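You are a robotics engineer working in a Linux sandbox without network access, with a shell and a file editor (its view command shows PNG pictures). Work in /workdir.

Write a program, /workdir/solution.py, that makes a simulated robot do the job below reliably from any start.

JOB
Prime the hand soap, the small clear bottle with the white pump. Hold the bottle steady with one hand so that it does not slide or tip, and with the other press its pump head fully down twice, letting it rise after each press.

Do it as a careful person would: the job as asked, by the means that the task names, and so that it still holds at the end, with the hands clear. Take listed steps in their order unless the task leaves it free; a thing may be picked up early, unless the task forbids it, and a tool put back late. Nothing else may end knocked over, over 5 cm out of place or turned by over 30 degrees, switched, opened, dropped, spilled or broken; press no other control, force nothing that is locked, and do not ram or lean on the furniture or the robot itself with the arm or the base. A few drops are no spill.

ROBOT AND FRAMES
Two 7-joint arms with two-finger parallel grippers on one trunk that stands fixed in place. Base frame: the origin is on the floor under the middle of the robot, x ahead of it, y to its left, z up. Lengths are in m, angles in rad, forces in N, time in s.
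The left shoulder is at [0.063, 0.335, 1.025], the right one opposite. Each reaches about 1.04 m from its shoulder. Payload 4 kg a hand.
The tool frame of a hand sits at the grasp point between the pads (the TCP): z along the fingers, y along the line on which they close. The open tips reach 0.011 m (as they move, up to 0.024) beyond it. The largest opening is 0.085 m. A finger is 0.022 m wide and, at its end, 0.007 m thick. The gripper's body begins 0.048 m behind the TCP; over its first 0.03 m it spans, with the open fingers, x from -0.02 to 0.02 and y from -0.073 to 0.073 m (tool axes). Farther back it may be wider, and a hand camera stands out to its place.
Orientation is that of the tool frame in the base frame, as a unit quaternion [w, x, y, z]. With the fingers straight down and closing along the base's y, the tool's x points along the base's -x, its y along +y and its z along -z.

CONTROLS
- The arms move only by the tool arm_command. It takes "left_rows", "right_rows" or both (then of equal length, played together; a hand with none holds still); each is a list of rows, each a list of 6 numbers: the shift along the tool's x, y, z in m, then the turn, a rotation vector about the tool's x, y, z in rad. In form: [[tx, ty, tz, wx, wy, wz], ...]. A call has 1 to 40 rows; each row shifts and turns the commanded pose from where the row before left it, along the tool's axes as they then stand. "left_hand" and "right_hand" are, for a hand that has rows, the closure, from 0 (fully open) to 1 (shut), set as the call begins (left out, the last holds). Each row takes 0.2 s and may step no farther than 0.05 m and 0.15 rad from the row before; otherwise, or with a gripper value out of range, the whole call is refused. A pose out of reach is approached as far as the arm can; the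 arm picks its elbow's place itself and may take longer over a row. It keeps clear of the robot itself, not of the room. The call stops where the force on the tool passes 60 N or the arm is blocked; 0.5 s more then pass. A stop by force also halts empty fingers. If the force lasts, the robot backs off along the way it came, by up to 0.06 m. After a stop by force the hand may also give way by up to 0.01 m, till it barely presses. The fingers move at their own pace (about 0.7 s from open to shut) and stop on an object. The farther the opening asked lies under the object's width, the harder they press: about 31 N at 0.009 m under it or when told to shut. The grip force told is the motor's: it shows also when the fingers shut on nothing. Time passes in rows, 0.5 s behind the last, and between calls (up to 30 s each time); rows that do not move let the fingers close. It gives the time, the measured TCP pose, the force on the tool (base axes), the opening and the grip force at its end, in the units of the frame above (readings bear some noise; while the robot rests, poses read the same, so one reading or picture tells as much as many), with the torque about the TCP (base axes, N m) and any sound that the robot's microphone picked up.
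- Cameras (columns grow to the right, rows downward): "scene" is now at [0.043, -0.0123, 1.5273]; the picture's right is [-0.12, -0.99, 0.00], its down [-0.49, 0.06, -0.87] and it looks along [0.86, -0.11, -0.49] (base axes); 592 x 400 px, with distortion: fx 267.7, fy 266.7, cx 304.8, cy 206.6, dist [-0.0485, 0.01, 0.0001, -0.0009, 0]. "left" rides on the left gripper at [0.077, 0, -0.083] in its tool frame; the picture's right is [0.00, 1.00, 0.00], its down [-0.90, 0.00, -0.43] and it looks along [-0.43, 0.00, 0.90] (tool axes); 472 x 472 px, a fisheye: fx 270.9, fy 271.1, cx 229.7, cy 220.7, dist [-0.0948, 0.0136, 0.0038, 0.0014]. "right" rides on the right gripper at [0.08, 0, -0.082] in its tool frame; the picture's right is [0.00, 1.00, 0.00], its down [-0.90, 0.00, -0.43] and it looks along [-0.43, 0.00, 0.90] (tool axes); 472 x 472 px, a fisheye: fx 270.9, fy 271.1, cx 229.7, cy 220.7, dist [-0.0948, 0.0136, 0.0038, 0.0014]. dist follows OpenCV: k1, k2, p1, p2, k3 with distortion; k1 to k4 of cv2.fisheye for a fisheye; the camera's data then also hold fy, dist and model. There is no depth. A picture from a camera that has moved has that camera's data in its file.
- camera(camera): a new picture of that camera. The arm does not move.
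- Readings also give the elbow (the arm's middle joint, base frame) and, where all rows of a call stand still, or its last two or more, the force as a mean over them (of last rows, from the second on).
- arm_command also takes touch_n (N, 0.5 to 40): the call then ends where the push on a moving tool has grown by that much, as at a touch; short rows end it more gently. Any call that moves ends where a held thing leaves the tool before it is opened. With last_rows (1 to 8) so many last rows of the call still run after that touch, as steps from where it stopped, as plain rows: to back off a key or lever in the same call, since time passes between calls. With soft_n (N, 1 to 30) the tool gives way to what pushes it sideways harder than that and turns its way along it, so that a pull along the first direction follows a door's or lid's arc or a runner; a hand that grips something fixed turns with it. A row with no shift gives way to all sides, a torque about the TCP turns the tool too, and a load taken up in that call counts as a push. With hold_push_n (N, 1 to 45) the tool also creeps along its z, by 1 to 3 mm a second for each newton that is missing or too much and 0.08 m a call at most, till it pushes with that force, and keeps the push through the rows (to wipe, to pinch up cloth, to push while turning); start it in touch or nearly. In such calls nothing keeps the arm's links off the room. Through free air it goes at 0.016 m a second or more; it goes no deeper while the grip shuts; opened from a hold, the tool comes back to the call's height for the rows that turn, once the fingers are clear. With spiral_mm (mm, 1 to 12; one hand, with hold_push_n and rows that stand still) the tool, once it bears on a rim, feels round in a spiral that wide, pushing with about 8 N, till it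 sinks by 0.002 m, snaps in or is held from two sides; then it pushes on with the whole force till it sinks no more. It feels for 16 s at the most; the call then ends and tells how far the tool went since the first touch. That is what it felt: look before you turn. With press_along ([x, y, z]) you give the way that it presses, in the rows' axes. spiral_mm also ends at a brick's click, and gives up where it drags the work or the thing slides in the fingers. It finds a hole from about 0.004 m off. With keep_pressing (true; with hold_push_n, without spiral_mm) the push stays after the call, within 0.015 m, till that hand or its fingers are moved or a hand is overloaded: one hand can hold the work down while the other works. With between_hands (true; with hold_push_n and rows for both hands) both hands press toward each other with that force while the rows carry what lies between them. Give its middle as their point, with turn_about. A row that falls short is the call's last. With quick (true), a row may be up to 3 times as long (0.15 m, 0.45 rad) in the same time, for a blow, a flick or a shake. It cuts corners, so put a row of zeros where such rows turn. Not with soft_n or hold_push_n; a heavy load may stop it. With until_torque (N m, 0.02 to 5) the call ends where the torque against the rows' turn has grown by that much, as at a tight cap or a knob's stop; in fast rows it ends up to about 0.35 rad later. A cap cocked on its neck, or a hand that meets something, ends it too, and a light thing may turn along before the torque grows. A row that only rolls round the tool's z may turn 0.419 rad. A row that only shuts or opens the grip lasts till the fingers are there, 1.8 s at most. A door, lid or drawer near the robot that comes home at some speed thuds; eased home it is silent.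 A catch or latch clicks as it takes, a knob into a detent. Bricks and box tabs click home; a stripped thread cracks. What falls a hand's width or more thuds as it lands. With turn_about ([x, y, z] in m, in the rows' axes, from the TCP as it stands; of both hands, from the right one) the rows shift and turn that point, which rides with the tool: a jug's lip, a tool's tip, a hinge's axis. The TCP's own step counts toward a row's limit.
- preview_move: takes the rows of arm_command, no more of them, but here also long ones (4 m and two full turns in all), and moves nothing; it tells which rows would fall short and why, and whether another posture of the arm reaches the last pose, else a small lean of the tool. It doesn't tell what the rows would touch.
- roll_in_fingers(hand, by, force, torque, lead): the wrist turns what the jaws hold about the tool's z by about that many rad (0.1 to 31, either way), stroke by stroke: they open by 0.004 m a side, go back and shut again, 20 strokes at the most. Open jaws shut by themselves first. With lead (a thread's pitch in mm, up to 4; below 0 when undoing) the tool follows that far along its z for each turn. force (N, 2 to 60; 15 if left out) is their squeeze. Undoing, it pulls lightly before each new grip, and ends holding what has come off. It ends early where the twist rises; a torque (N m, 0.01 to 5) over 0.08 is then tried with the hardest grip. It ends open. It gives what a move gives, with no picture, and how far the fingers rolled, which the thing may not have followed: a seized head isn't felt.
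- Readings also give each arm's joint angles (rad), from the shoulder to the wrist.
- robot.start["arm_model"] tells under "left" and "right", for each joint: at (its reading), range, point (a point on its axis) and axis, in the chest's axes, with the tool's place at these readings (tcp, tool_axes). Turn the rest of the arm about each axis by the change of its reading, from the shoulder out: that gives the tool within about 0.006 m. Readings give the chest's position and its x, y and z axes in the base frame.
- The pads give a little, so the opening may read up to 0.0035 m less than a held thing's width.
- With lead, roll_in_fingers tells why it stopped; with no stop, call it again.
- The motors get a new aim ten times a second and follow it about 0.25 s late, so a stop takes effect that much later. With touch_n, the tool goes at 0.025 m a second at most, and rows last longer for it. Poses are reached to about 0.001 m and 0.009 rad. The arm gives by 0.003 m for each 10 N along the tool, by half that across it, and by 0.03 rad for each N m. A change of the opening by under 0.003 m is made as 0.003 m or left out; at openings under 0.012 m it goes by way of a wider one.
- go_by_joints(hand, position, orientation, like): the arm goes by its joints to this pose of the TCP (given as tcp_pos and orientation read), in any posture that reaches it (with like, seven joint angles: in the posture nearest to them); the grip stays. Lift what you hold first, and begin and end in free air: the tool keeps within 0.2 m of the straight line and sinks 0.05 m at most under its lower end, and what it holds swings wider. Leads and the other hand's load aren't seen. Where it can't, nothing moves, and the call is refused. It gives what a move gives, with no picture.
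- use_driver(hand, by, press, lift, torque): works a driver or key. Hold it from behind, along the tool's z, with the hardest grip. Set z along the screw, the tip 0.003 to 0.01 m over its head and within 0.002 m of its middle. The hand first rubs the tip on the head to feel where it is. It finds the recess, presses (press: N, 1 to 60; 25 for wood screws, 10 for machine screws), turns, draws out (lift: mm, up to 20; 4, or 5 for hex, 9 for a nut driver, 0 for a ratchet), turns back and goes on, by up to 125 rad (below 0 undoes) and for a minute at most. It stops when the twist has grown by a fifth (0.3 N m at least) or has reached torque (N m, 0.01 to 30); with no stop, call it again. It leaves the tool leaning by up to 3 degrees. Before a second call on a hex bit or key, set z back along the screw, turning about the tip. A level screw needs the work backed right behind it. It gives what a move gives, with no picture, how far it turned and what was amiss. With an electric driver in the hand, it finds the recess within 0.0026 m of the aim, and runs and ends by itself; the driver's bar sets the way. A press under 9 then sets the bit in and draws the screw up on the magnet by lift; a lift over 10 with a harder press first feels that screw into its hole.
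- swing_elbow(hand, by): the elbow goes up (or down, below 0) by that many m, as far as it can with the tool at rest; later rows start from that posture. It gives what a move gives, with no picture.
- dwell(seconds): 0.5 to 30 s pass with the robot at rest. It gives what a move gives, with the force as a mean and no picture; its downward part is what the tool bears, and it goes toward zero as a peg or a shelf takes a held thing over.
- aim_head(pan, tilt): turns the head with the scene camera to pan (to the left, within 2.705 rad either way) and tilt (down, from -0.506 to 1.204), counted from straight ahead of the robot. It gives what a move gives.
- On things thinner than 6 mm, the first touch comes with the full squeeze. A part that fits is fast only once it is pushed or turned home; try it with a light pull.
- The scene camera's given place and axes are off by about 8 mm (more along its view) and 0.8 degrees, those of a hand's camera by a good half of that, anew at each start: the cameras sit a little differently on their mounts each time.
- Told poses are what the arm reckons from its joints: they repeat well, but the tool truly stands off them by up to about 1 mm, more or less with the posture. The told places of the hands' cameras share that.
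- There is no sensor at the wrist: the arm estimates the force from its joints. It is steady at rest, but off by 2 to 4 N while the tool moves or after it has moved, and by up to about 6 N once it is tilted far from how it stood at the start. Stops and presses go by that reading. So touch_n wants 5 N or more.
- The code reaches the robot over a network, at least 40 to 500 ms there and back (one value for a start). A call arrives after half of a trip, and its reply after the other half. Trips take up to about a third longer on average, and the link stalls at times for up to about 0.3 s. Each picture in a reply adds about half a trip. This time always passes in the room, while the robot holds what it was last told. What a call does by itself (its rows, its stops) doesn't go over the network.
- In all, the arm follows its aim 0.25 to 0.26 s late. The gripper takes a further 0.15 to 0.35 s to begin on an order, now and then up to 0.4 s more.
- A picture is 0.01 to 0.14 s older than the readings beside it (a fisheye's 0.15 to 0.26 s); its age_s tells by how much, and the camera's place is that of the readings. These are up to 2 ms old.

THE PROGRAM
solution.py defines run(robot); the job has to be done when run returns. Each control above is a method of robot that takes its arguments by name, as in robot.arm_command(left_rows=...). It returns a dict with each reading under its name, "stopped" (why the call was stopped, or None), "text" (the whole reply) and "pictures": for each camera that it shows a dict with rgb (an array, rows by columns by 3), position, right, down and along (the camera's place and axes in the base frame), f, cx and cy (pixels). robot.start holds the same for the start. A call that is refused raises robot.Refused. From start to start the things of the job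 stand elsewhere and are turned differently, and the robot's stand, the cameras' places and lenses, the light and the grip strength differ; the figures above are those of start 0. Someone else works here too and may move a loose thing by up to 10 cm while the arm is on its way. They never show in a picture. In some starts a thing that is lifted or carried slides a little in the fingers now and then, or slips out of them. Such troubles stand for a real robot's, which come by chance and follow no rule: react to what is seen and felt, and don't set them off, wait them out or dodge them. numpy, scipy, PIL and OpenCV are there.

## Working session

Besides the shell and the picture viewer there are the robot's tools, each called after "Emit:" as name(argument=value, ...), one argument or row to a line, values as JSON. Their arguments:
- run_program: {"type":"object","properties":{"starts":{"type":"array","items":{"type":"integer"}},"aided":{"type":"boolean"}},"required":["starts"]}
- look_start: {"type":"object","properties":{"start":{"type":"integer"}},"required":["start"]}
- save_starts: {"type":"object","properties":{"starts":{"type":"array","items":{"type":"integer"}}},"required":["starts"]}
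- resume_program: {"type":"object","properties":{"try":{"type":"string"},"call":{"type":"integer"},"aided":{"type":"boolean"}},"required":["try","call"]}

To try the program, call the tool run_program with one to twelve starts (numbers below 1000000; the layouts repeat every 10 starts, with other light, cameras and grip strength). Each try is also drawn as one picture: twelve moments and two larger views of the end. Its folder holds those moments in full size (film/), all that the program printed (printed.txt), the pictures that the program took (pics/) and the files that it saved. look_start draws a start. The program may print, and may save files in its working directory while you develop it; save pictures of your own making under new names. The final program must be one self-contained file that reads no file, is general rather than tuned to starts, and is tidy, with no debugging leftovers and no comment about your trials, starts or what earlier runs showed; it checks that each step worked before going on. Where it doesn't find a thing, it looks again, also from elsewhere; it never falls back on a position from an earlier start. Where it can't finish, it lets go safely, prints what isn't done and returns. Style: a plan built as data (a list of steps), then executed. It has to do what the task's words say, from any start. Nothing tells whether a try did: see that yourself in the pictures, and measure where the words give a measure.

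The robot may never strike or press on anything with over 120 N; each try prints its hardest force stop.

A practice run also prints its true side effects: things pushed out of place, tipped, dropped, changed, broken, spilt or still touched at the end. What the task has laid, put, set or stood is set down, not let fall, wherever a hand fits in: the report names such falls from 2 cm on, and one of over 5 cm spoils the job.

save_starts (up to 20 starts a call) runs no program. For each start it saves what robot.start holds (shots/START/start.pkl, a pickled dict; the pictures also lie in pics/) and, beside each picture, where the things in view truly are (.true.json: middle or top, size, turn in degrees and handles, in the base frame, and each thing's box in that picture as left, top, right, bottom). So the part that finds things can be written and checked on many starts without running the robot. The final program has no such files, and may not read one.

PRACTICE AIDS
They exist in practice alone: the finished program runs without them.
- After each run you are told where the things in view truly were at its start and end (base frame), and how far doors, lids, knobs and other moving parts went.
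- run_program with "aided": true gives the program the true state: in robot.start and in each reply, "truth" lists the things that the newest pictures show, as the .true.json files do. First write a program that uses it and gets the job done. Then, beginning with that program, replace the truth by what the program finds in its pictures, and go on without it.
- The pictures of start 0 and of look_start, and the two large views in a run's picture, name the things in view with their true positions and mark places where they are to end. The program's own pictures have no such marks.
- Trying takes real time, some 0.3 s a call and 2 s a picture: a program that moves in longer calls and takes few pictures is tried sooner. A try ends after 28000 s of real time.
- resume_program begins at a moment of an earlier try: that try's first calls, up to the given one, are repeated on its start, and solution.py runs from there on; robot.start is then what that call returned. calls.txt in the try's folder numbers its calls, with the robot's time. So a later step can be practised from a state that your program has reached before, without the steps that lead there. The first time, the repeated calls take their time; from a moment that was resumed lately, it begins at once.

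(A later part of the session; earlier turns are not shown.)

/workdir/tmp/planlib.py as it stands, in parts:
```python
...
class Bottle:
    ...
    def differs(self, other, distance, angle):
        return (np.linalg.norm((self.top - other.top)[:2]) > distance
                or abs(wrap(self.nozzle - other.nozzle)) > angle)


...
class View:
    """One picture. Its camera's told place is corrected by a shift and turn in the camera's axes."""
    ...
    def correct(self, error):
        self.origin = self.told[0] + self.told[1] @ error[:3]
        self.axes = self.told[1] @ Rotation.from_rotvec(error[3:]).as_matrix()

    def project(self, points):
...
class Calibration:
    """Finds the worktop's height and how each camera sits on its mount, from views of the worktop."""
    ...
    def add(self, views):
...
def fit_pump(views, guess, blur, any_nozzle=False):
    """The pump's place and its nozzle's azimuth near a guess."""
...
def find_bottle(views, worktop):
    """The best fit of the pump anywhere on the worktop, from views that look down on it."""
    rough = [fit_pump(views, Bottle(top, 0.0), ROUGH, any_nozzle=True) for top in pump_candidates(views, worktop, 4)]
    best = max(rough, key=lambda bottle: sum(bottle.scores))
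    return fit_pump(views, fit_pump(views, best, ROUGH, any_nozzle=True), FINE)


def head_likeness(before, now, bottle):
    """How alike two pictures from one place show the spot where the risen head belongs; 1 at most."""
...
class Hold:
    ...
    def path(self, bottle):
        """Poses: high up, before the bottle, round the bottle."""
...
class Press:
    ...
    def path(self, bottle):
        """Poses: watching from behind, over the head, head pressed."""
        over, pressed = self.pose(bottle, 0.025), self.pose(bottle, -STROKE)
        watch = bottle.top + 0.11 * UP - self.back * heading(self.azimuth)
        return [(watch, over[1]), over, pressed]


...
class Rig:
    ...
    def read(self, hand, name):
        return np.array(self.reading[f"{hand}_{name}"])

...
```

View /workdir/tmp/sheet_010.png

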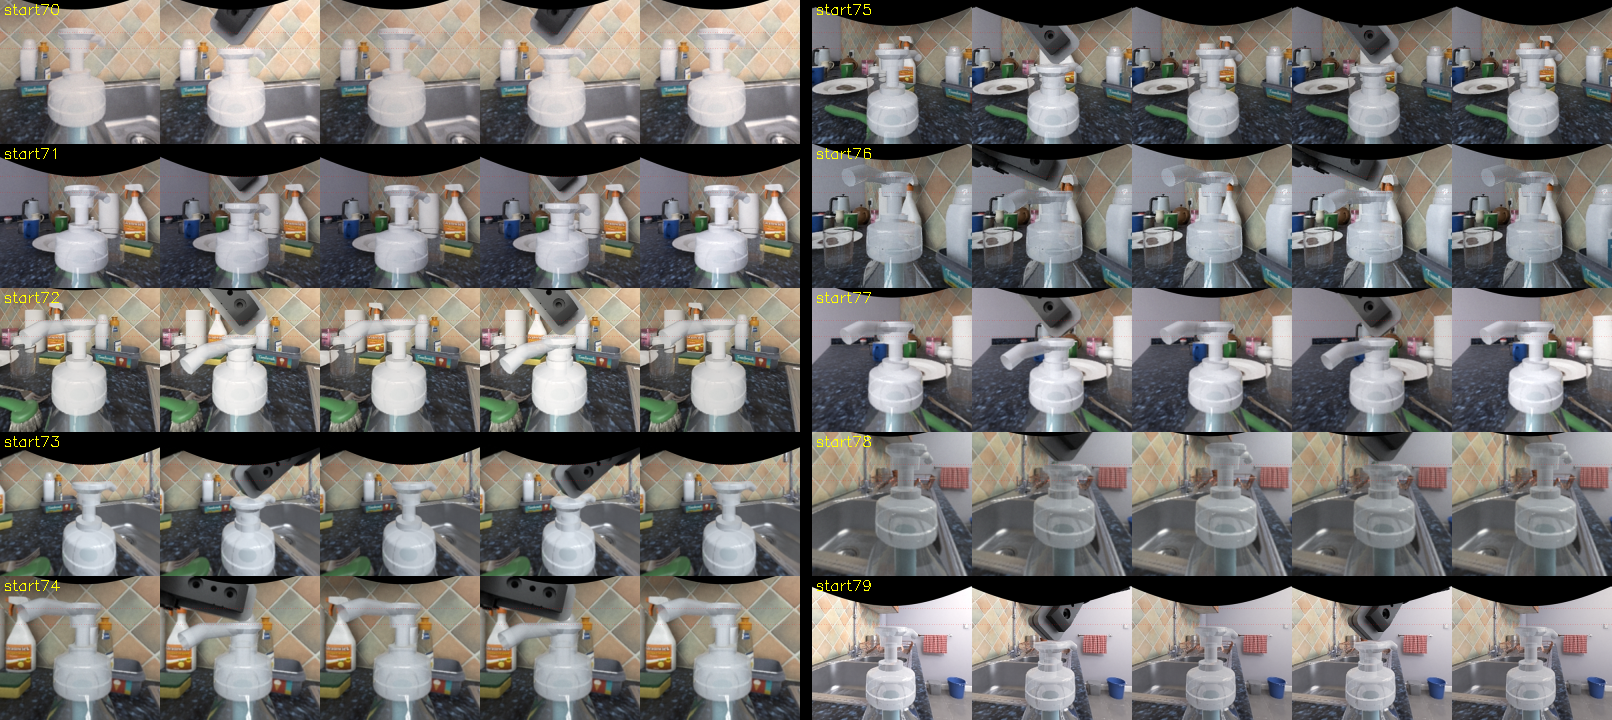

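```bash
cd /workdir; cat > downs.py <<'EOF'
"""Shift of the head between the two 'down' pictures and between the 'up' pictures, on the pixels that the press changes."""
import sys, glob, json
import numpy as np, cv2
from PIL import Image
for d in sorted(glob.glob(f"runs/{sys.argv[1]}_start*"), key=lambda s: int(s.split("start")[1])):
    five = sorted(glob.glob(d + "/pics/*.png"))[-7:-2]
    ims = [np.log(np.array(Image.open(f).convert("RGB")).astype(np.float32) + 20) for f in five]
    ims = [cv2.resize(cv2.GaussianBlur(i, (0, 0), 0.8) - cv2.GaussianBlur(i, (0, 0), 6), None, fx=4, fy=4, interpolation=cv2.INTER_CUBIC)[:900] for i in ims]
    change = cv2.GaussianBlur(np.abs(ims[0] + ims[2] - ims[1] - ims[3]).sum(2), (0, 0), 6)
    mask = change > 0.25 * change.max()
    def shift(a, b):
        return max((np.corrcoef(ims[a][mask].ravel(), np.roll(ims[b], -dy, 0)[mask].ravel())[0, 1], dy / 4) for dy in range(-12, 13))
    print(d.split("_")[1], "px shift (corr):", *(f"{n} {s[1]:+.2f}({s[0]:.2f})" for n, s in
          (("down1-down2", shift(1, 3)), ("up0-up1", shift(0, 2)), ("up0-up2", shift(0, 4)), ("up0-down1", shift(0, 1)))))
EOF
python downs.py 010; ls runs | cut -d_ -f1 | uniq -c; python summ.py 006 | head -60
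```

```text
start70 px shift (corr): down1-down2 +0.00(0.95) up0-up1 +0.00(0.99) up0-up2 +0.00(0.99) up0-down1 -3.00(-0.09)
start71 px shift (corr): down1-down2 +0.00(0.94) up0-up1 +0.00(1.00) up0-up2 +0.00(0.99) up0-down1 +3.00(-0.17)
start72 px shift (corr): down1-down2 +0.00(0.85) up0-up1 +0.25(1.00) up0-up2 +0.25(0.99) up0-down1 -3.00(-0.15)
start73 px shift (corr): down1-down2 +0.50(0.96) up0-up1 +0.00(1.00) up0-up2 +0.00(1.00) up0-down1 +2.75(0.11)
start74 px shift (corr): down1-down2 +0.00(0.88) up0-up1 +0.00(1.00) up0-up2 +0.00(1.00) up0-down1 +3.00(-0.02)
start75 px shift (corr): down1-down2 +0.00(0.68) up0-up1 +0.00(1.00) up0-up2 +0.00(1.00) up0-down1 +3.00(-0.17)
start76 px shift (corr): down1-down2 +0.00(0.99) up0-up1 +0.00(1.00) up0-up2 +0.00(1.00) up0-down1 +1.75(0.18)
start77 px shift (corr): down1-down2 +0.25(0.98) up0-up1 +0.00(1.00) up0-up2 +0.00(1.00) up0-down1 -3.00(-0.10)
start78 px shift (corr): down1-down2 +0.00(1.00) up0-up1 +0.00(0.99) up0-up2 +0.00(0.99) up0-down1 -1.50(0.18)
start79 px shift (corr): down1-down2 +0.00(0.65) up0-up1 +0.00(1.00) up0-up2 +0.00(0.99) up0-down1 +3.00(-0.18)
      1 002
      1 003
     10 004
      2 005
     10 006
     10 007
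     10 008
      5 009
     10 010
== runs/006_start30 refused 0 stops [] short 0
   find the bot (691 -43 1096 171.3°|.45 .68 .67) / Hold('left', True, 3.14, 0.12, 0.11) Press('right', (1.10), 0.9, 0.11)) /
   measure the  (691 -44 1096 171.1°|.63 .66)
   lower the ho (692 -44 1095 171.1°|.59 .65) (692 -43 1094 171.3°|.5 .65) (692 -43 1094 171.9°|.37 .64) / (692 -44 1093 172.9°|.35 .63) (691 -44 1093 172.7°|.31 .62)
   grip the bot w0.0456 43.2N (692 -45 1093 172.2°|.32 .63) /
   press the pu 29.0:3.3 13.5:10.6 10.9:12.9 8.7:15.4 8.5:21.0 L0.14 / L1.00 / 28.9:4.0 13.7:11.0 10.8:13.0 8.6:15.9 8.5:20.9 L0.12 / L1.00 /
   check that t (692 -44 1095 170.9°|.62 .65)
== runs/006_start31 refused 0 stops [] short 0
   find the bot (538 97 1094 -129.7°|.63 .66 .65) / Hold('right', True, 3.14, 0.2, 0.05) Press('left', (-0.91), 0.9, 0.11)) /
   measure the  (538 97 1095 -129.6°|.65 .62)
   lower the ho (538 97 1095 -129.2°|.65 .62) (538 97 1094 -129.0°|.64 .62) (538 96 1094 -128.9°|.43 .62) / (538 96 1094 -129.3°|.38 .63) (538 96 1094 -128.5°|.42 .62)
   grip the bot w0.0457 27.5N (538 96 1094 -128.9°|.43 .62) /
   press the pu 29.0:0.6 11.9:10.2 8.6:12.0 8.4:18.2 L0.27 / L1.00 / 28.2:0.1 11.8:9.5 8.6:12.5 8.5:18.5 L0.27 / L1.00 /
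   check that t (537 97 1095 -129.7°|.62 .64)
== runs/006_start32 refused 0 stops [] short 0
   find the bot (652 -40 1093 28.7°|.5 .64 .68) / Hold('right', True, 0.0, 0.2, 0.05) Press('left', (-1.01), 0.9, 0.11)) /
   measure the  (652 -40 1094 29.0°|.66 .54)
   lower the ho (652 -40 1093 28.9°|.67 .53) (652 -40 1093 28.4°|.65 .53) (652 -40 1093 28.6°|.6 .54) / (652 -40 1092 28.4°|.54 .54) (652 -41 1093 27.3°|.43 .54)
   grip the bot w0.0456 20.8N (653 -42 1092 29.2°|.43 .54) /
   press the pu 27.1:1.6 13.0:11.0 10.2:12.3 9.4:16.7 L0.18 / L1.00 / 26.9:1.3 12.8:12.4 10.2:15.5 9.2:19.6 L0.17 / L1.00 /
   check that t (652 -40 1093 28.3°|.52 .66)
== runs/006_start33 refused 0 stops [] short 0
   find the bot (599 62 1094 155.5°|.57 .59 .69) / Hold('left', True, 3.14, 0.33, 0.05) Press('right', (1.53), 0.65, 0.13)) /
   measure the  (599 62 1095 155.1°|.63 .55)
   lower the ho (599 62 1095 155.2°|.64 .55) (599 62 1094 155.5°|.63 .55) (599 63 1093 156.7°|.57 .54) / (599 62 1093 156.3°|.52 .54) (599 62 1093 156.1°|.45 .57)
   grip the bot w0.0456 24.6N (599 62 1093 156.4°|.46 .59) /
   press the pu 26.0:-2.8 10.4:7.5 7.5:10.2 6.5:15.4 L0.12 / L1.00 / 25.7:-1.9 10.2:7.4 7.3:9.5 6.5:14.8 L0.12 / L1.00 /
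   check that t (599 62 1095 154.9°|.63 .54)
== runs/006_start34 refused 0 stops [] short 0
   find the bot (850 52 1096 15.9°|.5 .65 .56) / Hold('right', True, 0.0, 0.12, 0.11) Press('left', (-1.01), 0.25, 0.17)) /
   measure the  (849 51 1094 14.7°|.66 .35)
   lower the ho (850 51 1094 15.2°|.62 .35) (850 51 1094 14.4°|.54 .34) (849 51 1094 14.3°|.26 .34) L1.00 / (850 51 1093 14.8°|.32 .34) L1.00 (849 51 1094 15.5°|.37 .35) L0.98
   grip the bot w0.0454 40.3N (850 50 1093 15.6°|.36 .33) L0.99 /
   press the pu 18.5:-1.4 4.2:8.1 2.0:10.3 99.8:13.3 99.6:16.7 L0.10 / L1.00 / 18.3:-1.4 4.5:6.6 2.2:8.6 99.8:11.1 99.6:15.6 L0.11 / L1.00 /
   check that t (850 51 1094 14.5°|.44 .66)
== runs/006_start35 refused 0 stops [] short 0
   find the bot (633 -34 1093 -138.1°|.48 .64 .66) / Hold('right', True, 3.14, 0.2, 0.05) Press('left', (-1.02), 0.9, 0.11)) /
   measure the  (634 -33 1093 -137.7°|.67 .55)
   lower the ho (634 -33 1092 -137.0°|.65 .55) (634 -34 1092 -137.0°|.63 .55) (634 -34 1092 -136.9°|.51 .54) / (634 -34 1091 -136.9°|.42 .55) (634 -34 1091 -137.4°|.41 .55)
   grip the bot w0.0455 41.9N (635 -35 1091 -138.0°|.43 .54) /
   press the pu 25.8:2.0 11.9:11.9 9.8:12.2 8.9:17.4 L0.12 / L0.99 / 25.3:0.6 11.7:11.1 9.1:14.8 9.0:18.0 L0.10 / L0.99 /
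   check that t (635 -34 1092 -138.3°|.54 .66)
== runs/006_start36 refused 0 stops [] short 0
   find the bot (875 -106 1089 74.8°|.41 .44 .49) / Hold('right', True, -0.08, 0.12, 0.11) Press('left', (-0.49), 0.45, 0.15)) /
   measure the  (875 -104 1090 73.7°|.63 .46)
   lower the ho (875 -104 1091 74.0°|.59 .47) (875 -104 1090 74.4°|.56 .48) (875 -104 1090 73.6°|.21 .48) / (875 -104 1090 75.4°|.22 .51) (875 -104 1090 73.9°|.22 .55)
   grip the bot w0.0467 40.2N (876 -105 1090 74.0°|.23 .56) /
   press the pu 18.8:-1.0 7.0:6.0 4.2:8.0 2.2:9.1 1.9:12.6 1.7:17.6 L0.24 / L0.99 / 18.7:-0.6 6.8:7.4 4.5:9.2 2.4:11.6 2.0:14.4 L0.24 / L0.99 /
   check that t (876 -104 1091 72.5°|.46 .62)
== runs/006_start37 refused 0 stops [] short 0
   find the bot (604 92 1094 72.8°|.62 .68 .64) / Hold('right', True, 0.0, 0.2, 0.11) Press('left', (-0.64), 0.9, 0.11)) /
   measure the  (606 92 1092 71.6°|.61 .57)
   lower the ho (606 92 1093 71.2°|.6 .55) (605 91 1093 70.8°|.55 .59) (605 91 1093 71.4°|.46 .61) / (605 91 1093 70.8°|.47 .61) (605 90 1093 69.3°|.3 .58)
   grip the bot w0.0455 21.8N (606 91 1093 68.7°|.29 .57) /
   press the pu 25.8:0.8 11.6:10.7 8.7:14.1 8.6:19.7 L0.23 / L0.98 / 25.9:0.1 11.3:10.3 8.5:14.1 8.4:19.6 L0.20 / L0.99 /
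   check that t (606 92 1093 71.4°|.58 .62)
== runs/006_start38 refused 0 stops [] short 0
   find the bot (689 -45 1096 106.5°|.45 .6 .66) / Hold('left', True, 3.14, 0.2, 0.11) Press('right', (0.65), 0.9, 0.11)) /
   measure the  (691 -45 1093 105.5°|.55 .61)
   lower the ho (691 -45 1093 106.0°|.5 .6) (691 -45 1093 105.9°|.48 .61) (691 -45 1093 105.7°|.43 .62) / (691 -45 1092 106.3°|.37 .61) (691 -44 1092 107.5°|.27 .58)
```

Emit:
run_program(
  starts=[1040,2351,30662,4773,58884,695,7106,81217,9328,104439],
  aided=false,
)

```text
start 1040: the program ran to its end; ended at 120 s after 73 calls; force stops 0; side effects: none; picture: runs/011_start1040/film.png
truly, at the start (base frame, m): hand soap bottle middle [0.693, -0.042, 0.99], turned 170.0 degrees; hand soap pump middle [0.697, -0.047, 1.087], slid to -0.0 (shut 0.0, open 0.01)
truly, at the end (base frame, m): hand soap bottle middle [0.693, -0.042, 0.99], turned 170.0 degrees; hand soap pump middle [0.697, -0.046, 1.087], slid to -0.0 (shut 0.0, open 0.01); dish brush middle [0.71, 0.195, 0.93], turned -82.0 degrees; fork middle [0.775, 0.195, 0.921], turned -87.0 degrees
truly, parts that move: hand soap pump slides from 0 (shut) to 10 (open) mm: -0 at the start, -0 to 10.5 on the way, -0 at the end; cutlery drawer slides from 0 (shut) to 420 (open) mm: 0 at the start, 0 to 0 on the way, 0 at the end; flip top turns from 0 (shut) to 150 (open) degrees: -0 at the start, -0 to -0 on the way, -0 at the end
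The pump was pressed fully down twice, and the bottle stands free.

start 2351: the program ran to its end; ended at 112 s after 73 calls; force stops 0; side effects: none; picture: runs/011_start2351/film.png
truly, at the start (base frame, m): hand soap bottle middle [0.538, 0.096, 0.99], turned -130.0 degrees; hand soap pump middle [0.544, 0.097, 1.087], slid to -0.0 (shut 0.0, open 0.01)
truly, at the end (base frame, m): hand soap bottle middle [0.537, 0.096, 0.99], turned -130.0 degrees; hand soap pump middle [0.543, 0.097, 1.087], slid to -0.0 (shut 0.0, open 0.01); dish brush middle [0.66, 0.195, 0.93], turned -82.0 degrees; fork middle [0.725, 0.195, 0.921], turned -87.0 degrees; tumbler middle [0.8, 0.265, 0.956], turned -90.0 degrees
truly, parts that move: hand soap pump slides from 0 (shut) to 10 (open) mm: -0 at the start, -0 to 10.5 on the way, -0 at the end; cutlery drawer slides from 0 (shut) to 420 (open) mm: 0 at the start, 0 to 0 on the way, 0 at the end
The pump was pressed fully down twice, and the bottle stands free.

start 30662: the program ran to its end; ended at 110 s after 73 calls; force stops 0; side effects: none; picture: runs/011_start30662/film.png
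truly, at the start (base frame, m): hand soap bottle middle [0.651, -0.039, 0.99], turned 29.0 degrees; hand soap pump middle [0.645, -0.038, 1.087], slid to -0.0 (shut 0.0, open 0.01)
truly, at the end (base frame, m): hand soap bottle middle [0.651, -0.039, 0.99], turned 29.0 degrees; hand soap pump middle [0.645, -0.038, 1.087], slid to -0.0 (shut 0.0, open 0.01); dish brush middle [0.71, 0.195, 0.93], turned -82.0 degrees; fork middle [0.775, 0.195, 0.921], turned -87.0 degrees; tumbler middle [0.85, 0.265, 0.956], turned -90.0 degrees
truly, parts that move: hand soap pump slides from 0 (shut) to 10 (open) mm: -0 at the start, -0 to 10.5 on the way, -0 at the end; cutlery drawer slides from 0 (shut) to 420 (open) mm: 0 at the start, 0 to 0 on the way, 0 at the end
The pump was pressed fully down twice, and the bottle stands free.

start 4773: the program ran to its end; ended at 107 s after 71 calls; force stops 0; side effects: none; picture: runs/011_start4773/film.png
truly, at the start (base frame, m): hand soap bottle middle [0.601, 0.062, 0.99], turned 155.0 degrees; hand soap pump middle [0.604, 0.056, 1.087], slid to -0.0 (shut 0.0, open 0.01)
truly, at the end (base frame, m): hand soap bottle middle [0.601, 0.061, 0.99], turned 154.0 degrees; hand soap pump middle [0.603, 0.055, 1.087], slid to -0.0 (shut 0.0, open 0.01); dish brush middle [0.71, 0.195, 0.93], turned -82.0 degrees; fork middle [0.775, 0.195, 0.921], turned -87.0 degrees
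truly, parts that move: hand soap pump slides from 0 (shut) to 10 (open) mm: -0 at the start, -0 to 10.5 on the way, -0 at the end; cutlery drawer slides from 0 (shut) to 420 (open) mm: 0 at the start, 0 to 0 on the way, 0 at the end
The pump was pressed fully down twice, and the bottle stands free.

start 58884: the program ran to its end; ended at 136 s after 74 calls; force stops 0; side effects: none; picture: runs/011_start58884/film.png
truly, at the start (base frame, m): hand soap bottle middle [0.85, 0.051, 0.99], turned 15.0 degrees; hand soap pump middle [0.844, 0.053, 1.087], slid to -0.0 (shut 0.0, open 0.01)
truly, at the end (base frame, m): hand soap bottle middle [0.85, 0.051, 0.99], turned 15.0 degrees; hand soap pump middle [0.844, 0.053, 1.087], slid to -0.0 (shut 0.0, open 0.01); dish brush middle [0.76, 0.245, 0.93], turned -82.0 degrees; fork middle [0.825, 0.245, 0.921], turned -87.0 degrees; tumbler middle [0.9, 0.315, 0.956], turned -90.0 degrees; sponge middle [1.03, 0.3, 0.926]; sterilising fluid cap middle [1.14, 0.115, 1.093], turned -2.0 degrees; flip top middle [1.146, 0.065, 1.095], turned to -0.0 degrees (shut 0.0, open 150.0); dinner plate middle [0.865, 0.52, 0.922], turned -90.0 degrees; spray bottle trigger middle [1.145, 0.406, 1.135], turned to -0.0 degrees (shut 0.0, open 20.0); sterilising fluid bottle middle [1.14, 0.115, 0.997], turned -2.0 degrees
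truly, parts that move: hand soap pump slides from 0 (shut) to 10 (open) mm: -0 at the start, -0 to 10.5 on the way, -0 at the end; flip top turns from 0 (shut) to 150 (open) degrees: -0 at the start, -0 to -0 on the way, -0 at the end; spray bottle trigger turns from 0 (shut) to 20 (open) degrees: -0 at the start, -0 to -0 on the way, -0 at the end; cutlery drawer slides from 0 (shut) to 420 (open) mm: 0 at the start, 0 to 0 on the way, 0 at the end; big bowl plug knob slides from 0 (shut) to 7 (open) mm: 0 at the start, 0 to 0 on the way, 0 at the end
The pump was pressed fully down twice, and the bottle stands free.

start 695: the program ran to its end; ended at 116 s after 73 calls; force stops 0; side effects: none; picture: runs/011_start695/film.png
truly, at the start (base frame, m): hand soap bottle middle [0.634, -0.033, 0.99], turned -138.0 degrees; hand soap pump middle [0.64, -0.033, 1.087], slid to -0.0 (shut 0.0, open 0.01)
truly, at the end (base frame, m): hand soap bottle middle [0.634, -0.033, 0.99], turned -138.0 degrees; hand soap pump middle [0.64, -0.033, 1.087], slid to -0.0 (shut 0.0, open 0.01); dish brush middle [0.71, 0.195, 0.93], turned -82.0 degrees; fork middle [0.775, 0.195, 0.921], turned -87.0 degrees; tumbler middle [0.85, 0.265, 0.956], turned -90.0 degrees
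truly, parts that move: hand soap pump slides from 0 (shut) to 10 (open) mm: -0 at the start, -0 to 10.5 on the way, -0 at the end; cutlery drawer slides from 0 (shut) to 420 (open) mm: 0 at the start, 0 to 0 on the way, 0 at the end
The pump was pressed fully down twice, and the bottle stands free.

start 7106: the program ran to its end; ended at 115 s after 75 calls; force stops 0; side effects: none; picture: runs/011_start7106/film.png
truly, at the start (base frame, m): hand soap bottle middle [0.874, -0.104, 0.99], turned 74.0 degrees; hand soap pump middle [0.869, -0.108, 1.087], slid to -0.0 (shut 0.0, open 0.01)
truly, at the end (base frame, m): hand soap bottle middle [0.874, -0.104, 0.99], turned 74.0 degrees; hand soap pump middle [0.869, -0.108, 1.087], slid to -0.0 (shut 0.0, open 0.01); dish brush middle [0.71, 0.145, 0.93], turned -82.0 degrees; fork middle [0.775, 0.145, 0.921], turned -87.0 degrees; flip top middle [1.096, -0.035, 1.095], turned to -0.0 degrees (shut 0.0, open 150.0); sterilising fluid cap middle [1.089, 0.015, 1.093], turned -2.0 degrees; tumbler middle [0.85, 0.215, 0.956], turned -90.0 degrees; washing-up liquid bottle middle [1.096, -0.035, 1.001], turned -18.0 degrees; swivel spout middle [0.975, -0.574, 1.194], turned to -61.5 degrees (shut -62.0, open 0.0); sterilising fluid bottle middle [1.089, 0.015, 0.997], turned -2.0 degrees; grey plastic tub middle [1.089, -0.038, 0.941], turned -92.0 degrees; sponge middle [0.98, 0.2, 0.926]
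truly, parts that move: hand soap pump slides from 0 (shut) to 10 (open) mm: -0 at the start, -0 to 10.5 on the way, -0 at the end; flip top turns from 0 (shut) to 150 (open) degrees: -0 at the start, -0 to -0 on the way, -0 at the end; swivel spout turns from -62 (shut) to 0 (open) degrees: -61.5 at the start, -61.5 to -61.5 on the way, -61.5 at the end; hot tap lever turns from 0 (shut) to 85 (open) degrees: 0 at the start, 0 to 0 on the way, 0 at the end
The pump was pressed fully down twice, and the bottle stands free.

start 81217: the program ran to its end; ended at 109 s after 72 calls; force stops 0; side effects: none; picture: runs/011_start81217/film.png
truly, at the start (base frame, m): hand soap bottle middle [0.604, 0.091, 0.99], turned 72.0 degrees; hand soap pump middle [0.599, 0.087, 1.087], slid to -0.0 (shut 0.0, open 0.01)
truly, at the end (base frame, m): hand soap bottle middle [0.603, 0.092, 0.99], turned 73.0 degrees; hand soap pump middle [0.598, 0.088, 1.087], slid to -0.0 (shut 0.0, open 0.01); dish brush middle [0.71, 0.195, 0.93], turned -82.0 degrees; fork middle [0.775, 0.195, 0.921], turned -87.0 degrees; tumbler middle [0.85, 0.265, 0.956], turned -90.0 degrees
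truly, parts that move: hand soap pump slides from 0 (shut) to 10 (open) mm: -0 at the start, -0 to 10.5 on the way, -0 at the end; cutlery drawer slides from 0 (shut) to 420 (open) mm: 0 at the start, 0 to 0 on the way, 0 at the end
The pump was pressed fully down twice, and the bottle stands free.

start 9328: the program ran to its end; ended at 123 s after 73 calls; force stops 0; side effects: none; picture: runs/011_start9328/film.png
truly, at the start (base frame, m): hand soap bottle middle [0.691, -0.045, 0.99], turned 105.0 degrees; hand soap pump middle [0.689, -0.051, 1.087], slid to -0.0 (shut 0.0, open 0.01)
truly, at the end (base frame, m): hand soap bottle middle [0.691, -0.045, 0.99], turned 105.0 degrees; hand soap pump middle [0.689, -0.051, 1.087], slid to -0.0 (shut 0.0, open 0.01); dish brush middle [0.71, 0.145, 0.93], turned -82.0 degrees; fork middle [0.775, 0.145, 0.921], turned -87.0 degrees; tumbler middle [0.85, 0.215, 0.956], turned -90.0 degrees; sponge middle [0.98, 0.2, 0.926]; sterilising fluid cap middle [1.089, 0.015, 1.093], turned -2.0 degrees
truly, parts that move: hand soap pump slides from 0 (shut) to 10 (open) mm: -0 at the start, -0 to 10.5 on the way, -0 at the end; cutlery drawer slides from 0 (shut) to 420 (open) mm: 0 at the start, 0 to 0 on the way, 0 at the end; flip top turns from 0 (shut) to 150 (open) degrees: -0 at the start, -0 to -0 on the way, -0 at the end
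The pump was pressed fully down twice, and the bottle stands free.

start 104439: the program ran to its end; ended at 134 s after 72 calls; force stops 0; side effects: none; picture: runs/011_start104439/film.png
truly, at the start (base frame, m): hand soap bottle middle [0.622, 0.087, 0.99], turned 100.0 degrees; hand soap pump middle [0.619, 0.081, 1.087], slid to -0.0 (shut 0.0, open 0.01)
truly, at the end (base frame, m): hand soap bottle middle [0.623, 0.087, 0.99], turned 101.0 degrees; hand soap pump middle [0.62, 0.082, 1.087], slid to -0.0 (shut 0.0, open 0.01); dish brush middle [0.71, 0.195, 0.93], turned -82.0 degrees; fork middle [0.775, 0.195, 0.921], turned -87.0 degrees; tumbler middle [0.85, 0.265, 0.956], turned -90.0 degrees; cutlery drawer middle [0.639, 0.281, 0.774], slid to 0.0 (shut 0.0, open 0.42); dinner plate middle [0.815, 0.47, 0.922], turned -90.0 degrees
truly, parts that move: hand soap pump slides from 0 (shut) to 10 (open) mm: -0 at the start, -0 to 10.5 on the way, -0 at the end; cutlery drawer slides from 0 (shut) to 420 (open) mm: 0 at the start, 0 to 0 on the way, 0 at the end
The pump was pressed fully down twice, and the bottle stands free.
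```

```bash
cd /workdir; python downs.py 011; python sheet.py 011 >/dev/null; cmp solution.py runs/011_start695/solution.py && echo same file; grep -nE "open\(|pickle|truth|TODO|import os|import sys" solution.py; cat runs/011_start*/printed.txt | sort | uniq -c
```

```text
start695 px shift (corr): down1-down2 +0.00(0.99) up0-up1 +0.00(1.00) up0-up2 +0.00(1.00) up0-down1 -3.00(-0.13)
start1040 px shift (corr): down1-down2 +1.00(0.90) up0-up1 +0.00(1.00) up0-up2 +0.00(0.99) up0-down1 -3.00(-0.22)
start2351 px shift (corr): down1-down2 +0.25(0.99) up0-up1 +0.00(1.00) up0-up2 +0.00(1.00) up0-down1 +3.00(-0.15)
start4773 px shift (corr): down1-down2 +0.00(0.97) up0-up1 +0.00(1.00) up0-up2 +0.00(1.00) up0-down1 +3.00(0.21)
start7106 px shift (corr): down1-down2 +0.25(0.94) up0-up1 +0.00(0.99) up0-up2 -0.25(0.96) up0-down1 -3.00(0.06)
start9328 px shift (corr): down1-down2 -0.25(0.92) up0-up1 +0.00(0.99) up0-up2 +0.00(0.99) up0-down1 +1.25(0.00)
start30662 px shift (corr): down1-down2 +0.25(0.79) up0-up1 +0.25(0.99) up0-up2 +0.25(0.99) up0-down1 +1.25(0.06)
start58884 px shift (corr): down1-down2 +1.00(0.83) up0-up1 +0.00(0.99) up0-up2 -0.25(0.93) up0-down1 +2.50(0.13)
start81217 px shift (corr): down1-down2 +0.00(0.98) up0-up1 +0.00(0.99) up0-up2 +0.00(0.99) up0-down1 -1.75(0.13)
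start104439 px shift (corr): down1-down2 +1.00(0.84) up0-up1 +0.00(0.99) up0-up2 +0.00(0.97) up0-down1 +3.00(-0.00)
same file
     10 The pump was pressed fully down twice, and the bottle stands free.
```

View /workdir/tmp/sheet_011.png

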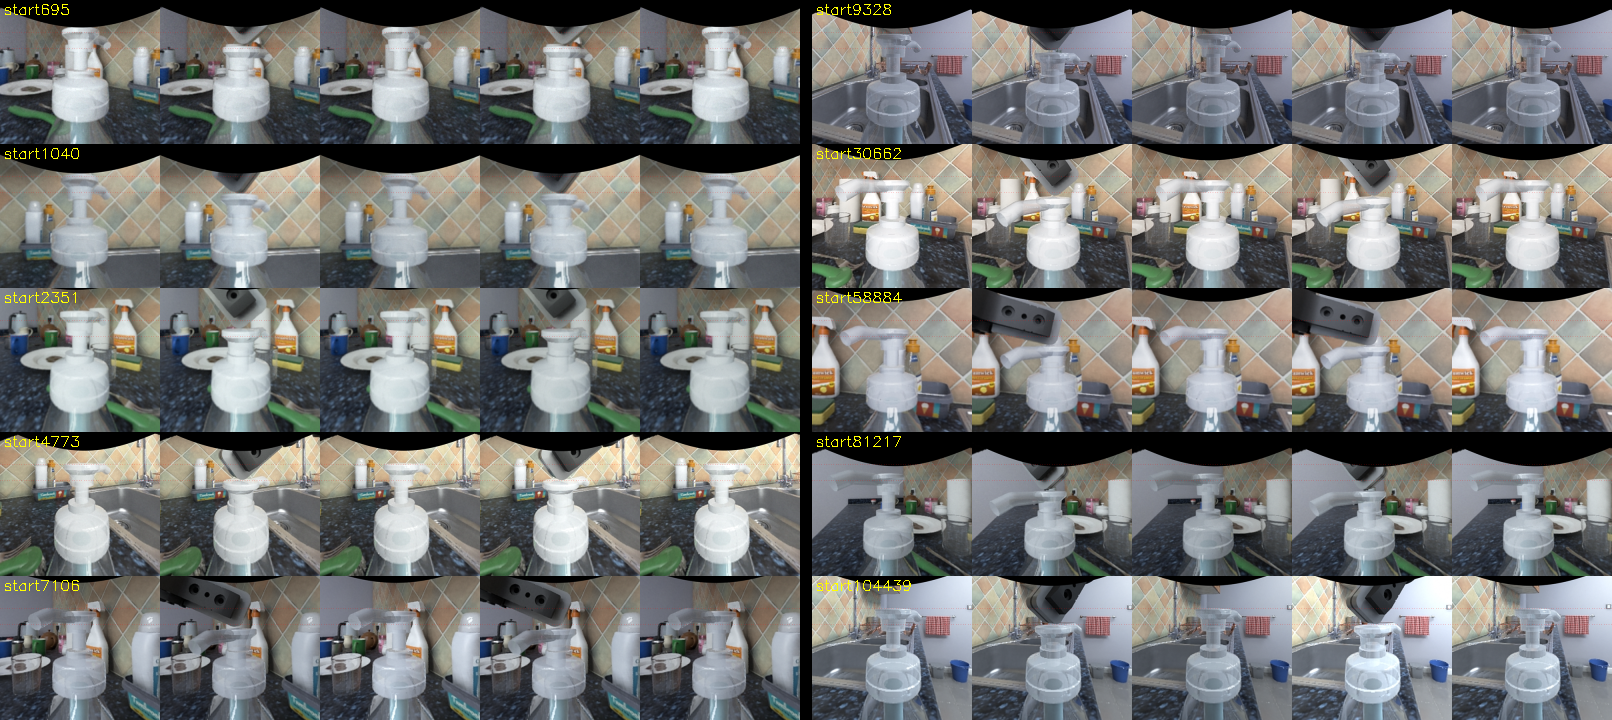

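View /workdir/runs/011_start7106/film.png

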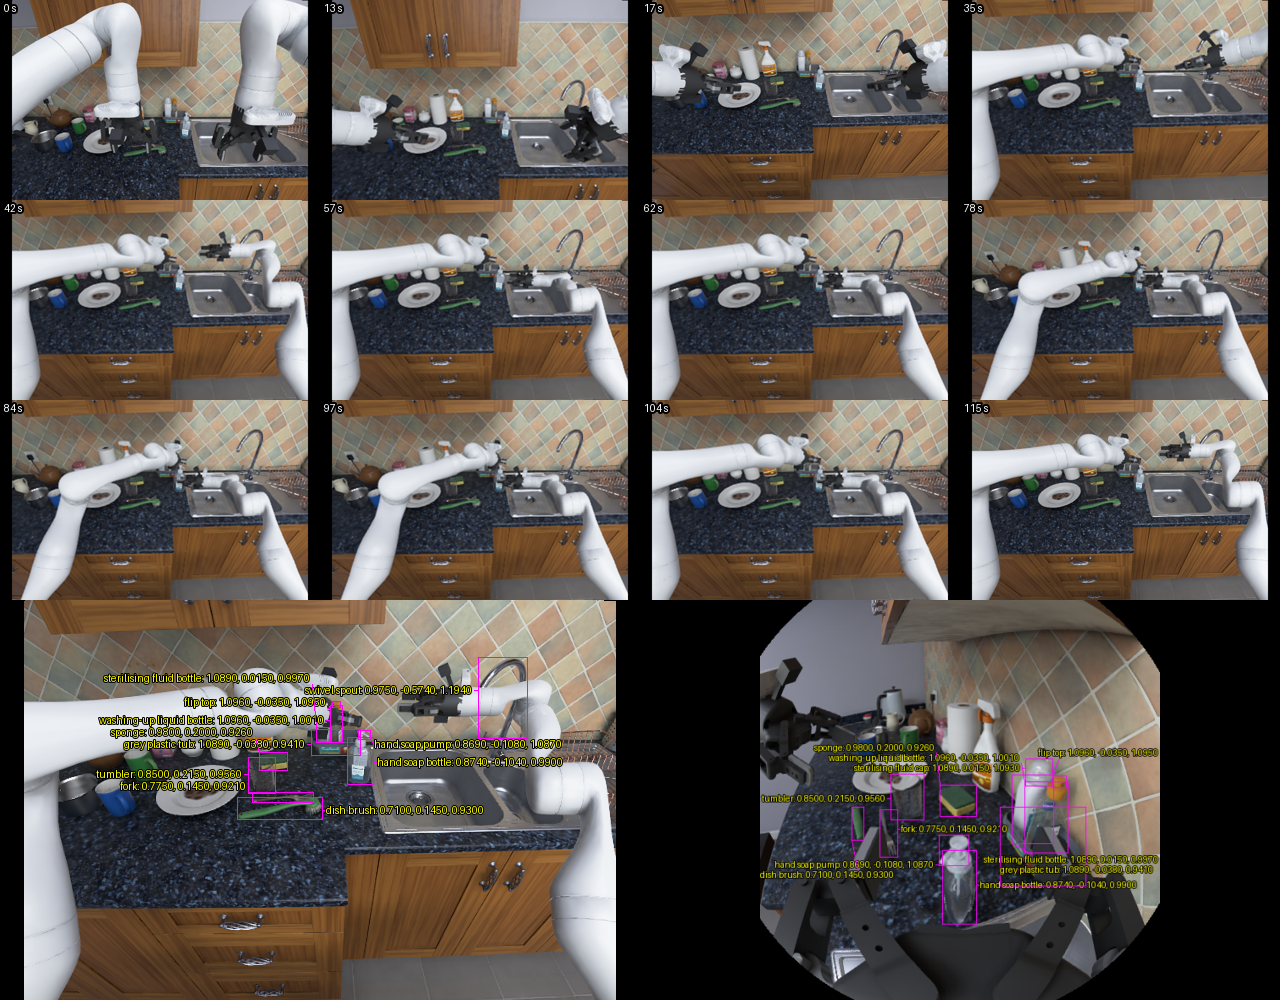

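```bash
cd /workdir; cat > margins.py <<'EOF'
import sys, glob, json, os
import numpy as np
from PIL import Image
from multiprocessing import Pool
sys.path.insert(0, "tmp")
import planlib as P
def view(f):
    j = json.load(open(f[:-4] + ".json")); j["rgb"] = np.array(Image.open(f).convert("RGB"))
    return P.View(os.path.basename(f)[4:-4], j)
def one(d):
    V = [view(f) for f in sorted(glob.glob(d + "/pics/*.png"))]
    c = P.Calibration(V[3:6]); c.add(V[:6]); 
    for v in V[6:8]: v.correct(c.mounts[v.camera])
    c.add(V[6:8])
    for v in V[8:]: v.correct(c.mounts[v.camera])
    b = P.find_bottle(V[6:8], c.worktop)
    for k in range(8, len(V) - 7, 2):
        s = P.fit_pump(V[k:k+2], P.fit_pump(V[k:k+2], b, P.ROUGH), P.FINE)
        if max(s.scores) > P.CONFIRMING and not s.differs(b, 0.007, 0.2): b.top[:2] = s.top[:2]
    five = V[-7:-2]
    u, w = five[0].project(b.top)
    rgb = five[0].picture["rgb"]
    col = rgb[:, int(u)].max(1); first = int(np.argmax(col > 25))
    return f"{d[5:]:18s} top at px ({u:.0f},{w:.0f}) rim row {first}  likeness " + " ".join(f"{P.head_likeness(five[0], v, b):.2f}" for v in five[1:])
if __name__ == "__main__":
    ds = [d for r in sys.argv[1:] for d in sorted(glob.glob(f"runs/{r}_start*"))]
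    with Pool(4) as p:
        for line in p.map(one, ds): print(line)
EOF
OMP_NUM_THREADS=1 python margins.py 010 011
```

```text
010_start70        top at px (234,29) rim row 0  likeness 0.23 0.99 0.23 0.99
010_start71        top at px (227,18) rim row 0  likeness 0.21 1.00 0.21 1.00
010_start72        top at px (237,49) rim row 0  likeness 0.41 0.99 0.41 0.99
010_start73        top at px (228,32) rim row 0  likeness 0.10 1.00 0.10 1.00
010_start74        top at px (223,35) rim row 0  likeness 0.07 1.00 0.07 1.00
010_start75        top at px (221,47) rim row 0  likeness 0.13 1.00 0.11 0.98
010_start76        top at px (235,23) rim row 0  likeness 0.10 0.99 0.09 0.98
010_start77        top at px (237,37) rim row 0  likeness 0.13 1.00 0.15 1.00
010_start78        top at px (265,15) rim row 0  likeness 0.16 0.98 0.16 0.97
010_start79        top at px (229,35) rim row 0  likeness 0.07 1.00 0.06 1.00
011_start1040      top at px (226,3) rim row 0  likeness 0.42 1.00 0.42 1.00
011_start104439    top at px (233,43) rim row 0  likeness 0.14 0.99 0.16 0.96
011_start2351      top at px (244,33) rim row 0  likeness 0.19 0.99 0.19 0.99
011_start30662     top at px (237,30) rim row 0  likeness 0.37 0.99 0.37 0.99
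011_start4773      top at px (222,27) rim row 0  likeness 0.17 0.99 0.17 0.99
011_start58884     top at px (228,44) rim row 0  likeness 0.11 1.00 0.14 0.99
011_start695       top at px (223,2) rim row 0  likeness 0.42 0.98 0.42 0.98
011_start7106      top at px (240,45) rim row 0  likeness 0.19 1.00 0.18 0.99
011_start81217     top at px (191,24) rim row 0  likeness 0.10 0.99 0.09 0.99
011_start9328      top at px (228,17) rim row 0  likeness 0.27 1.00 0.27 0.99
```

```bash
cd /workdir; python - <<'EOF'
import glob, json, numpy as np
out=[]
for d in sorted(glob.glob("runs/*_start*"))+sorted(glob.glob("shots/*")):
    for h in ("left","right"):
        fs=glob.glob(f"{d}/pics/000_{h}.json")
        if not fs: continue
        j=json.load(open(fs[0]))
        out.append((j["f"],j["cx"],j["cy"],j["along"][0],j["along"][2],j["dist"][0]))
a=np.array(out); print(len(a)); print(a.min(0)); print(a.max(0)); print(a.std(0))
for s in ("011_start695/pics/000_right","011_start1040/pics/000_left","010_start75/pics/000_right","010_start70/pics/000_left"):
    print(s, open(f"runs/{s}.json").read())
EOF
cat > margins2.py <<'EOF'
import sys, glob, json, os, copy, pickle
import numpy as np
from multiprocessing import Pool
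sys.path.insert(0, "tmp")
import planlib as P
from margins import view
def prep(d):
    V = [view(f) for f in sorted(glob.glob(d + "/pics/*.png"))]
    cache = f"tmp/prep_{d[5:]}.pkl"
    if os.path.exists(cache):
        mounts, top, noz = pickle.load(open(cache, "rb"))
        return V, mounts, P.Bottle(top, noz)
    c = P.Calibration(V[3:6]); c.add(V[:6]); c.add(V[6:8])
    for v in V[8:]: v.correct(c.mounts[v.camera])
    b = P.find_bottle(V[6:8], c.worktop)
    for k in range(8, len(V) - 7, 2):
        s = P.fit_pump(V[k:k+2], P.fit_pump(V[k:k+2], b, P.ROUGH), P.FINE)
        if max(s.scores) > P.CONFIRMING and not s.differs(b, 0.007, 0.2): b.top[:2] = s.top[:2]
    pickle.dump((c.mounts, b.top, b.nozzle), open(cache, "wb"))
    return V, c.mounts, b
def one(d):
    V, mounts, b = prep(d)
    five = V[-7:-2]
    for v in five: v.correct(mounts[v.camera])
    row = float(five[0].project(b.top)[1]); line = f"{d[5:]:18s}"
    for out in (-99, 0, 10, 20, 30):
        cut = max(0, int(row + out)); W = []
        for v in five:
            pic = dict(v.picture); pic["rgb"] = pic["rgb"][cut:]; pic["cy"] -= cut
            w = P.View(v.camera, pic); w.correct(mounts[v.camera]); W.append(w)
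        l = [P.head_likeness(W[0], w, b) for w in W[1:]]
        line += f" | {out:3d}: {max(l[0], l[2]):.2f} {min(l[1], l[3]):.2f}"
    return line
if __name__ == "__main__":
    ds = [d for r in sys.argv[1:] for d in sorted(glob.glob(f"runs/{r}_start*"))]
    with Pool(4) as p:
        for line in p.map(one, ds): print(line)
EOF
OMP_NUM_THREADS=1 python margins2.py 010 011
```

```text
178
[ 2.709e+02  2.297e+02  2.207e+02  4.248e-01 -9.053e-01 -9.480e-02]
[ 2.709e+02  2.297e+02  2.207e+02  4.347e-01 -9.006e-01 -9.480e-02]
[9.09494702e-13 1.70530257e-13 2.84217094e-14 1.41188572e-03
 6.72877062e-04 2.63677968e-16]
011_start695/pics/000_right {"position": [0.2682, -0.147, 1.3388], "right": [0.0036, 1.0, 0.0027], "down": [0.9026, -0.0044, 0.4306], "along": [0.4306, 0.0009, -0.9026], "f": 270.9, "cx": 229.7, "cy": 220.7, "fy": 271.1, "dist": [-0.0948, 0.0136, 0.0038, 0.0014], "model": "fisheye", "age_s": 0.185}
011_start1040/pics/000_left {"position": [0.2752, 0.1254, 1.3378], "right": [-0.0001, 1.0, 0.0006], "down": [0.9019, -0.0002, 0.4319], "along": [0.4319, 0.0005, -0.9019], "f": 270.9, "cx": 229.7, "cy": 220.7, "fy": 271.1, "dist": [-0.0948, 0.0136, 0.0038, 0.0014], "model": "fisheye", "age_s": 0.227}
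010_start75/pics/000_right {"position": [0.2597, -0.1698, 1.3396], "right": [0.0002, 1.0, 0.0002], "down": [0.9039, -0.0003, 0.4278], "along": [0.4278, 0.0001, -0.9039], "f": 270.9, "cx": 229.7, "cy": 220.7, "fy": 271.1, "dist": [-0.0948, 0.0136, 0.0038, 0.0014], "model": "fisheye", "age_s": 0.199}
010_start70/pics/000_left {"position": [0.2692, 0.1475, 1.338], "right": [0.0012, 1.0, 0.0019], "down": [0.9027, -0.0019, 0.4303], "along": [0.4303, 0.0012, -0.9027], "f": 270.9, "cx": 229.7, "cy": 220.7, "fy": 271.1, "dist": [-0.0948, 0.0136, 0.0038, 0.0014], "model": "fisheye", "age_s": 0.2}
010_start70        | -99: 0.23 0.99 |   0: 0.51 1.00 |  10: 0.63 1.00 |  20: 0.78 1.00 |  30: 0.80 1.00
010_start71        | -99: 0.21 1.00 |   0: 0.49 1.00 |  10: 0.63 1.00 |  20: 0.71 1.00 |  30: 0.83 1.00
010_start72        | -99: 0.41 0.99 |   0: 0.56 1.00 |  10: 0.66 1.00 |  20: 0.77 1.00 |  30: 0.82 1.00
010_start73        | -99: 0.10 1.00 |   0: 0.36 1.00 |  10: 0.52 0.99 |  20: 0.66 0.99 |  30: 0.74 1.00
010_start74        | -99: 0.07 1.00 |   0: 0.39 1.00 |  10: 0.49 1.00 |  20: 0.67 1.00 |  30: 0.79 1.00
010_start75        | -99: 0.13 0.98 |   0: 0.41 0.98 |  10: 0.67 0.97 |  20: 0.75 0.98 |  30: 0.78 0.98
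010_start76        | -99: 0.10 0.98 |   0: 0.57 0.99 |  10: 0.76 1.00 |  20: 0.77 1.00 |  30: 0.82 1.00
010_start77        | -99: 0.15 1.00 |   0: 0.43 1.00 |  10: 0.52 1.00 |  20: 0.69 1.00 |  30: 0.71 1.00
010_start78        | -99: 0.16 0.97 |   0: 0.48 0.98 |  10: 0.57 0.98 |  20: 0.62 0.98 |  30: 0.73 0.98
010_start79        | -99: 0.07 1.00 |   0: 0.36 1.00 |  10: 0.54 1.00 |  20: 0.67 1.00 |  30: 0.75 1.00
011_start1040      | -99: 0.42 1.00 |   0: 0.44 1.00 |  10: 0.62 1.00 |  20: 0.69 1.00 |  30: 0.83 1.00
011_start104439    | -99: 0.16 0.96 |   0: 0.46 0.98 |  10: 0.61 0.98 |  20: 0.67 0.98 |  30: 0.75 0.98
011_start2351      | -99: 0.19 0.99 |   0: 0.37 1.00 |  10: 0.48 0.99 |  20: 0.67 0.99 |  30: 0.72 0.99
011_start30662     | -99: 0.37 0.99 |   0: 0.51 0.99 |  10: 0.63 1.00 |  20: 0.77 1.00 |  30: 0.80 1.00
011_start4773      | -99: 0.17 0.99 |   0: 0.45 1.00 |  10: 0.57 0.99 |  20: 0.74 0.99 |  30: 0.75 0.99
011_start58884     | -99: 0.14 0.99 |   0: 0.54 0.99 |  10: 0.67 0.99 |  20: 0.83 0.99 |  30: 0.86 0.99
011_start695       | -99: 0.42 0.98 |   0: 0.44 0.98 |  10: 0.53 0.98 |  20: 0.63 0.98 |  30: 0.75 0.97
011_start7106      | -99: 0.19 0.99 |   0: 0.45 1.00 |  10: 0.65 1.00 |  20: 0.75 1.00 |  30: 0.79 1.00
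011_start81217     | -99: 0.10 0.99 |   0: 0.51 0.99 |  10: 0.73 0.99 |  20: 0.77 0.99 |  30: 0.82 0.99
011_start9328      | -99: 0.27 0.99 |   0: 0.56 0.99 |  10: 0.65 0.99 |  20: 0.70 1.00 |  30: 0.77 1.00
```

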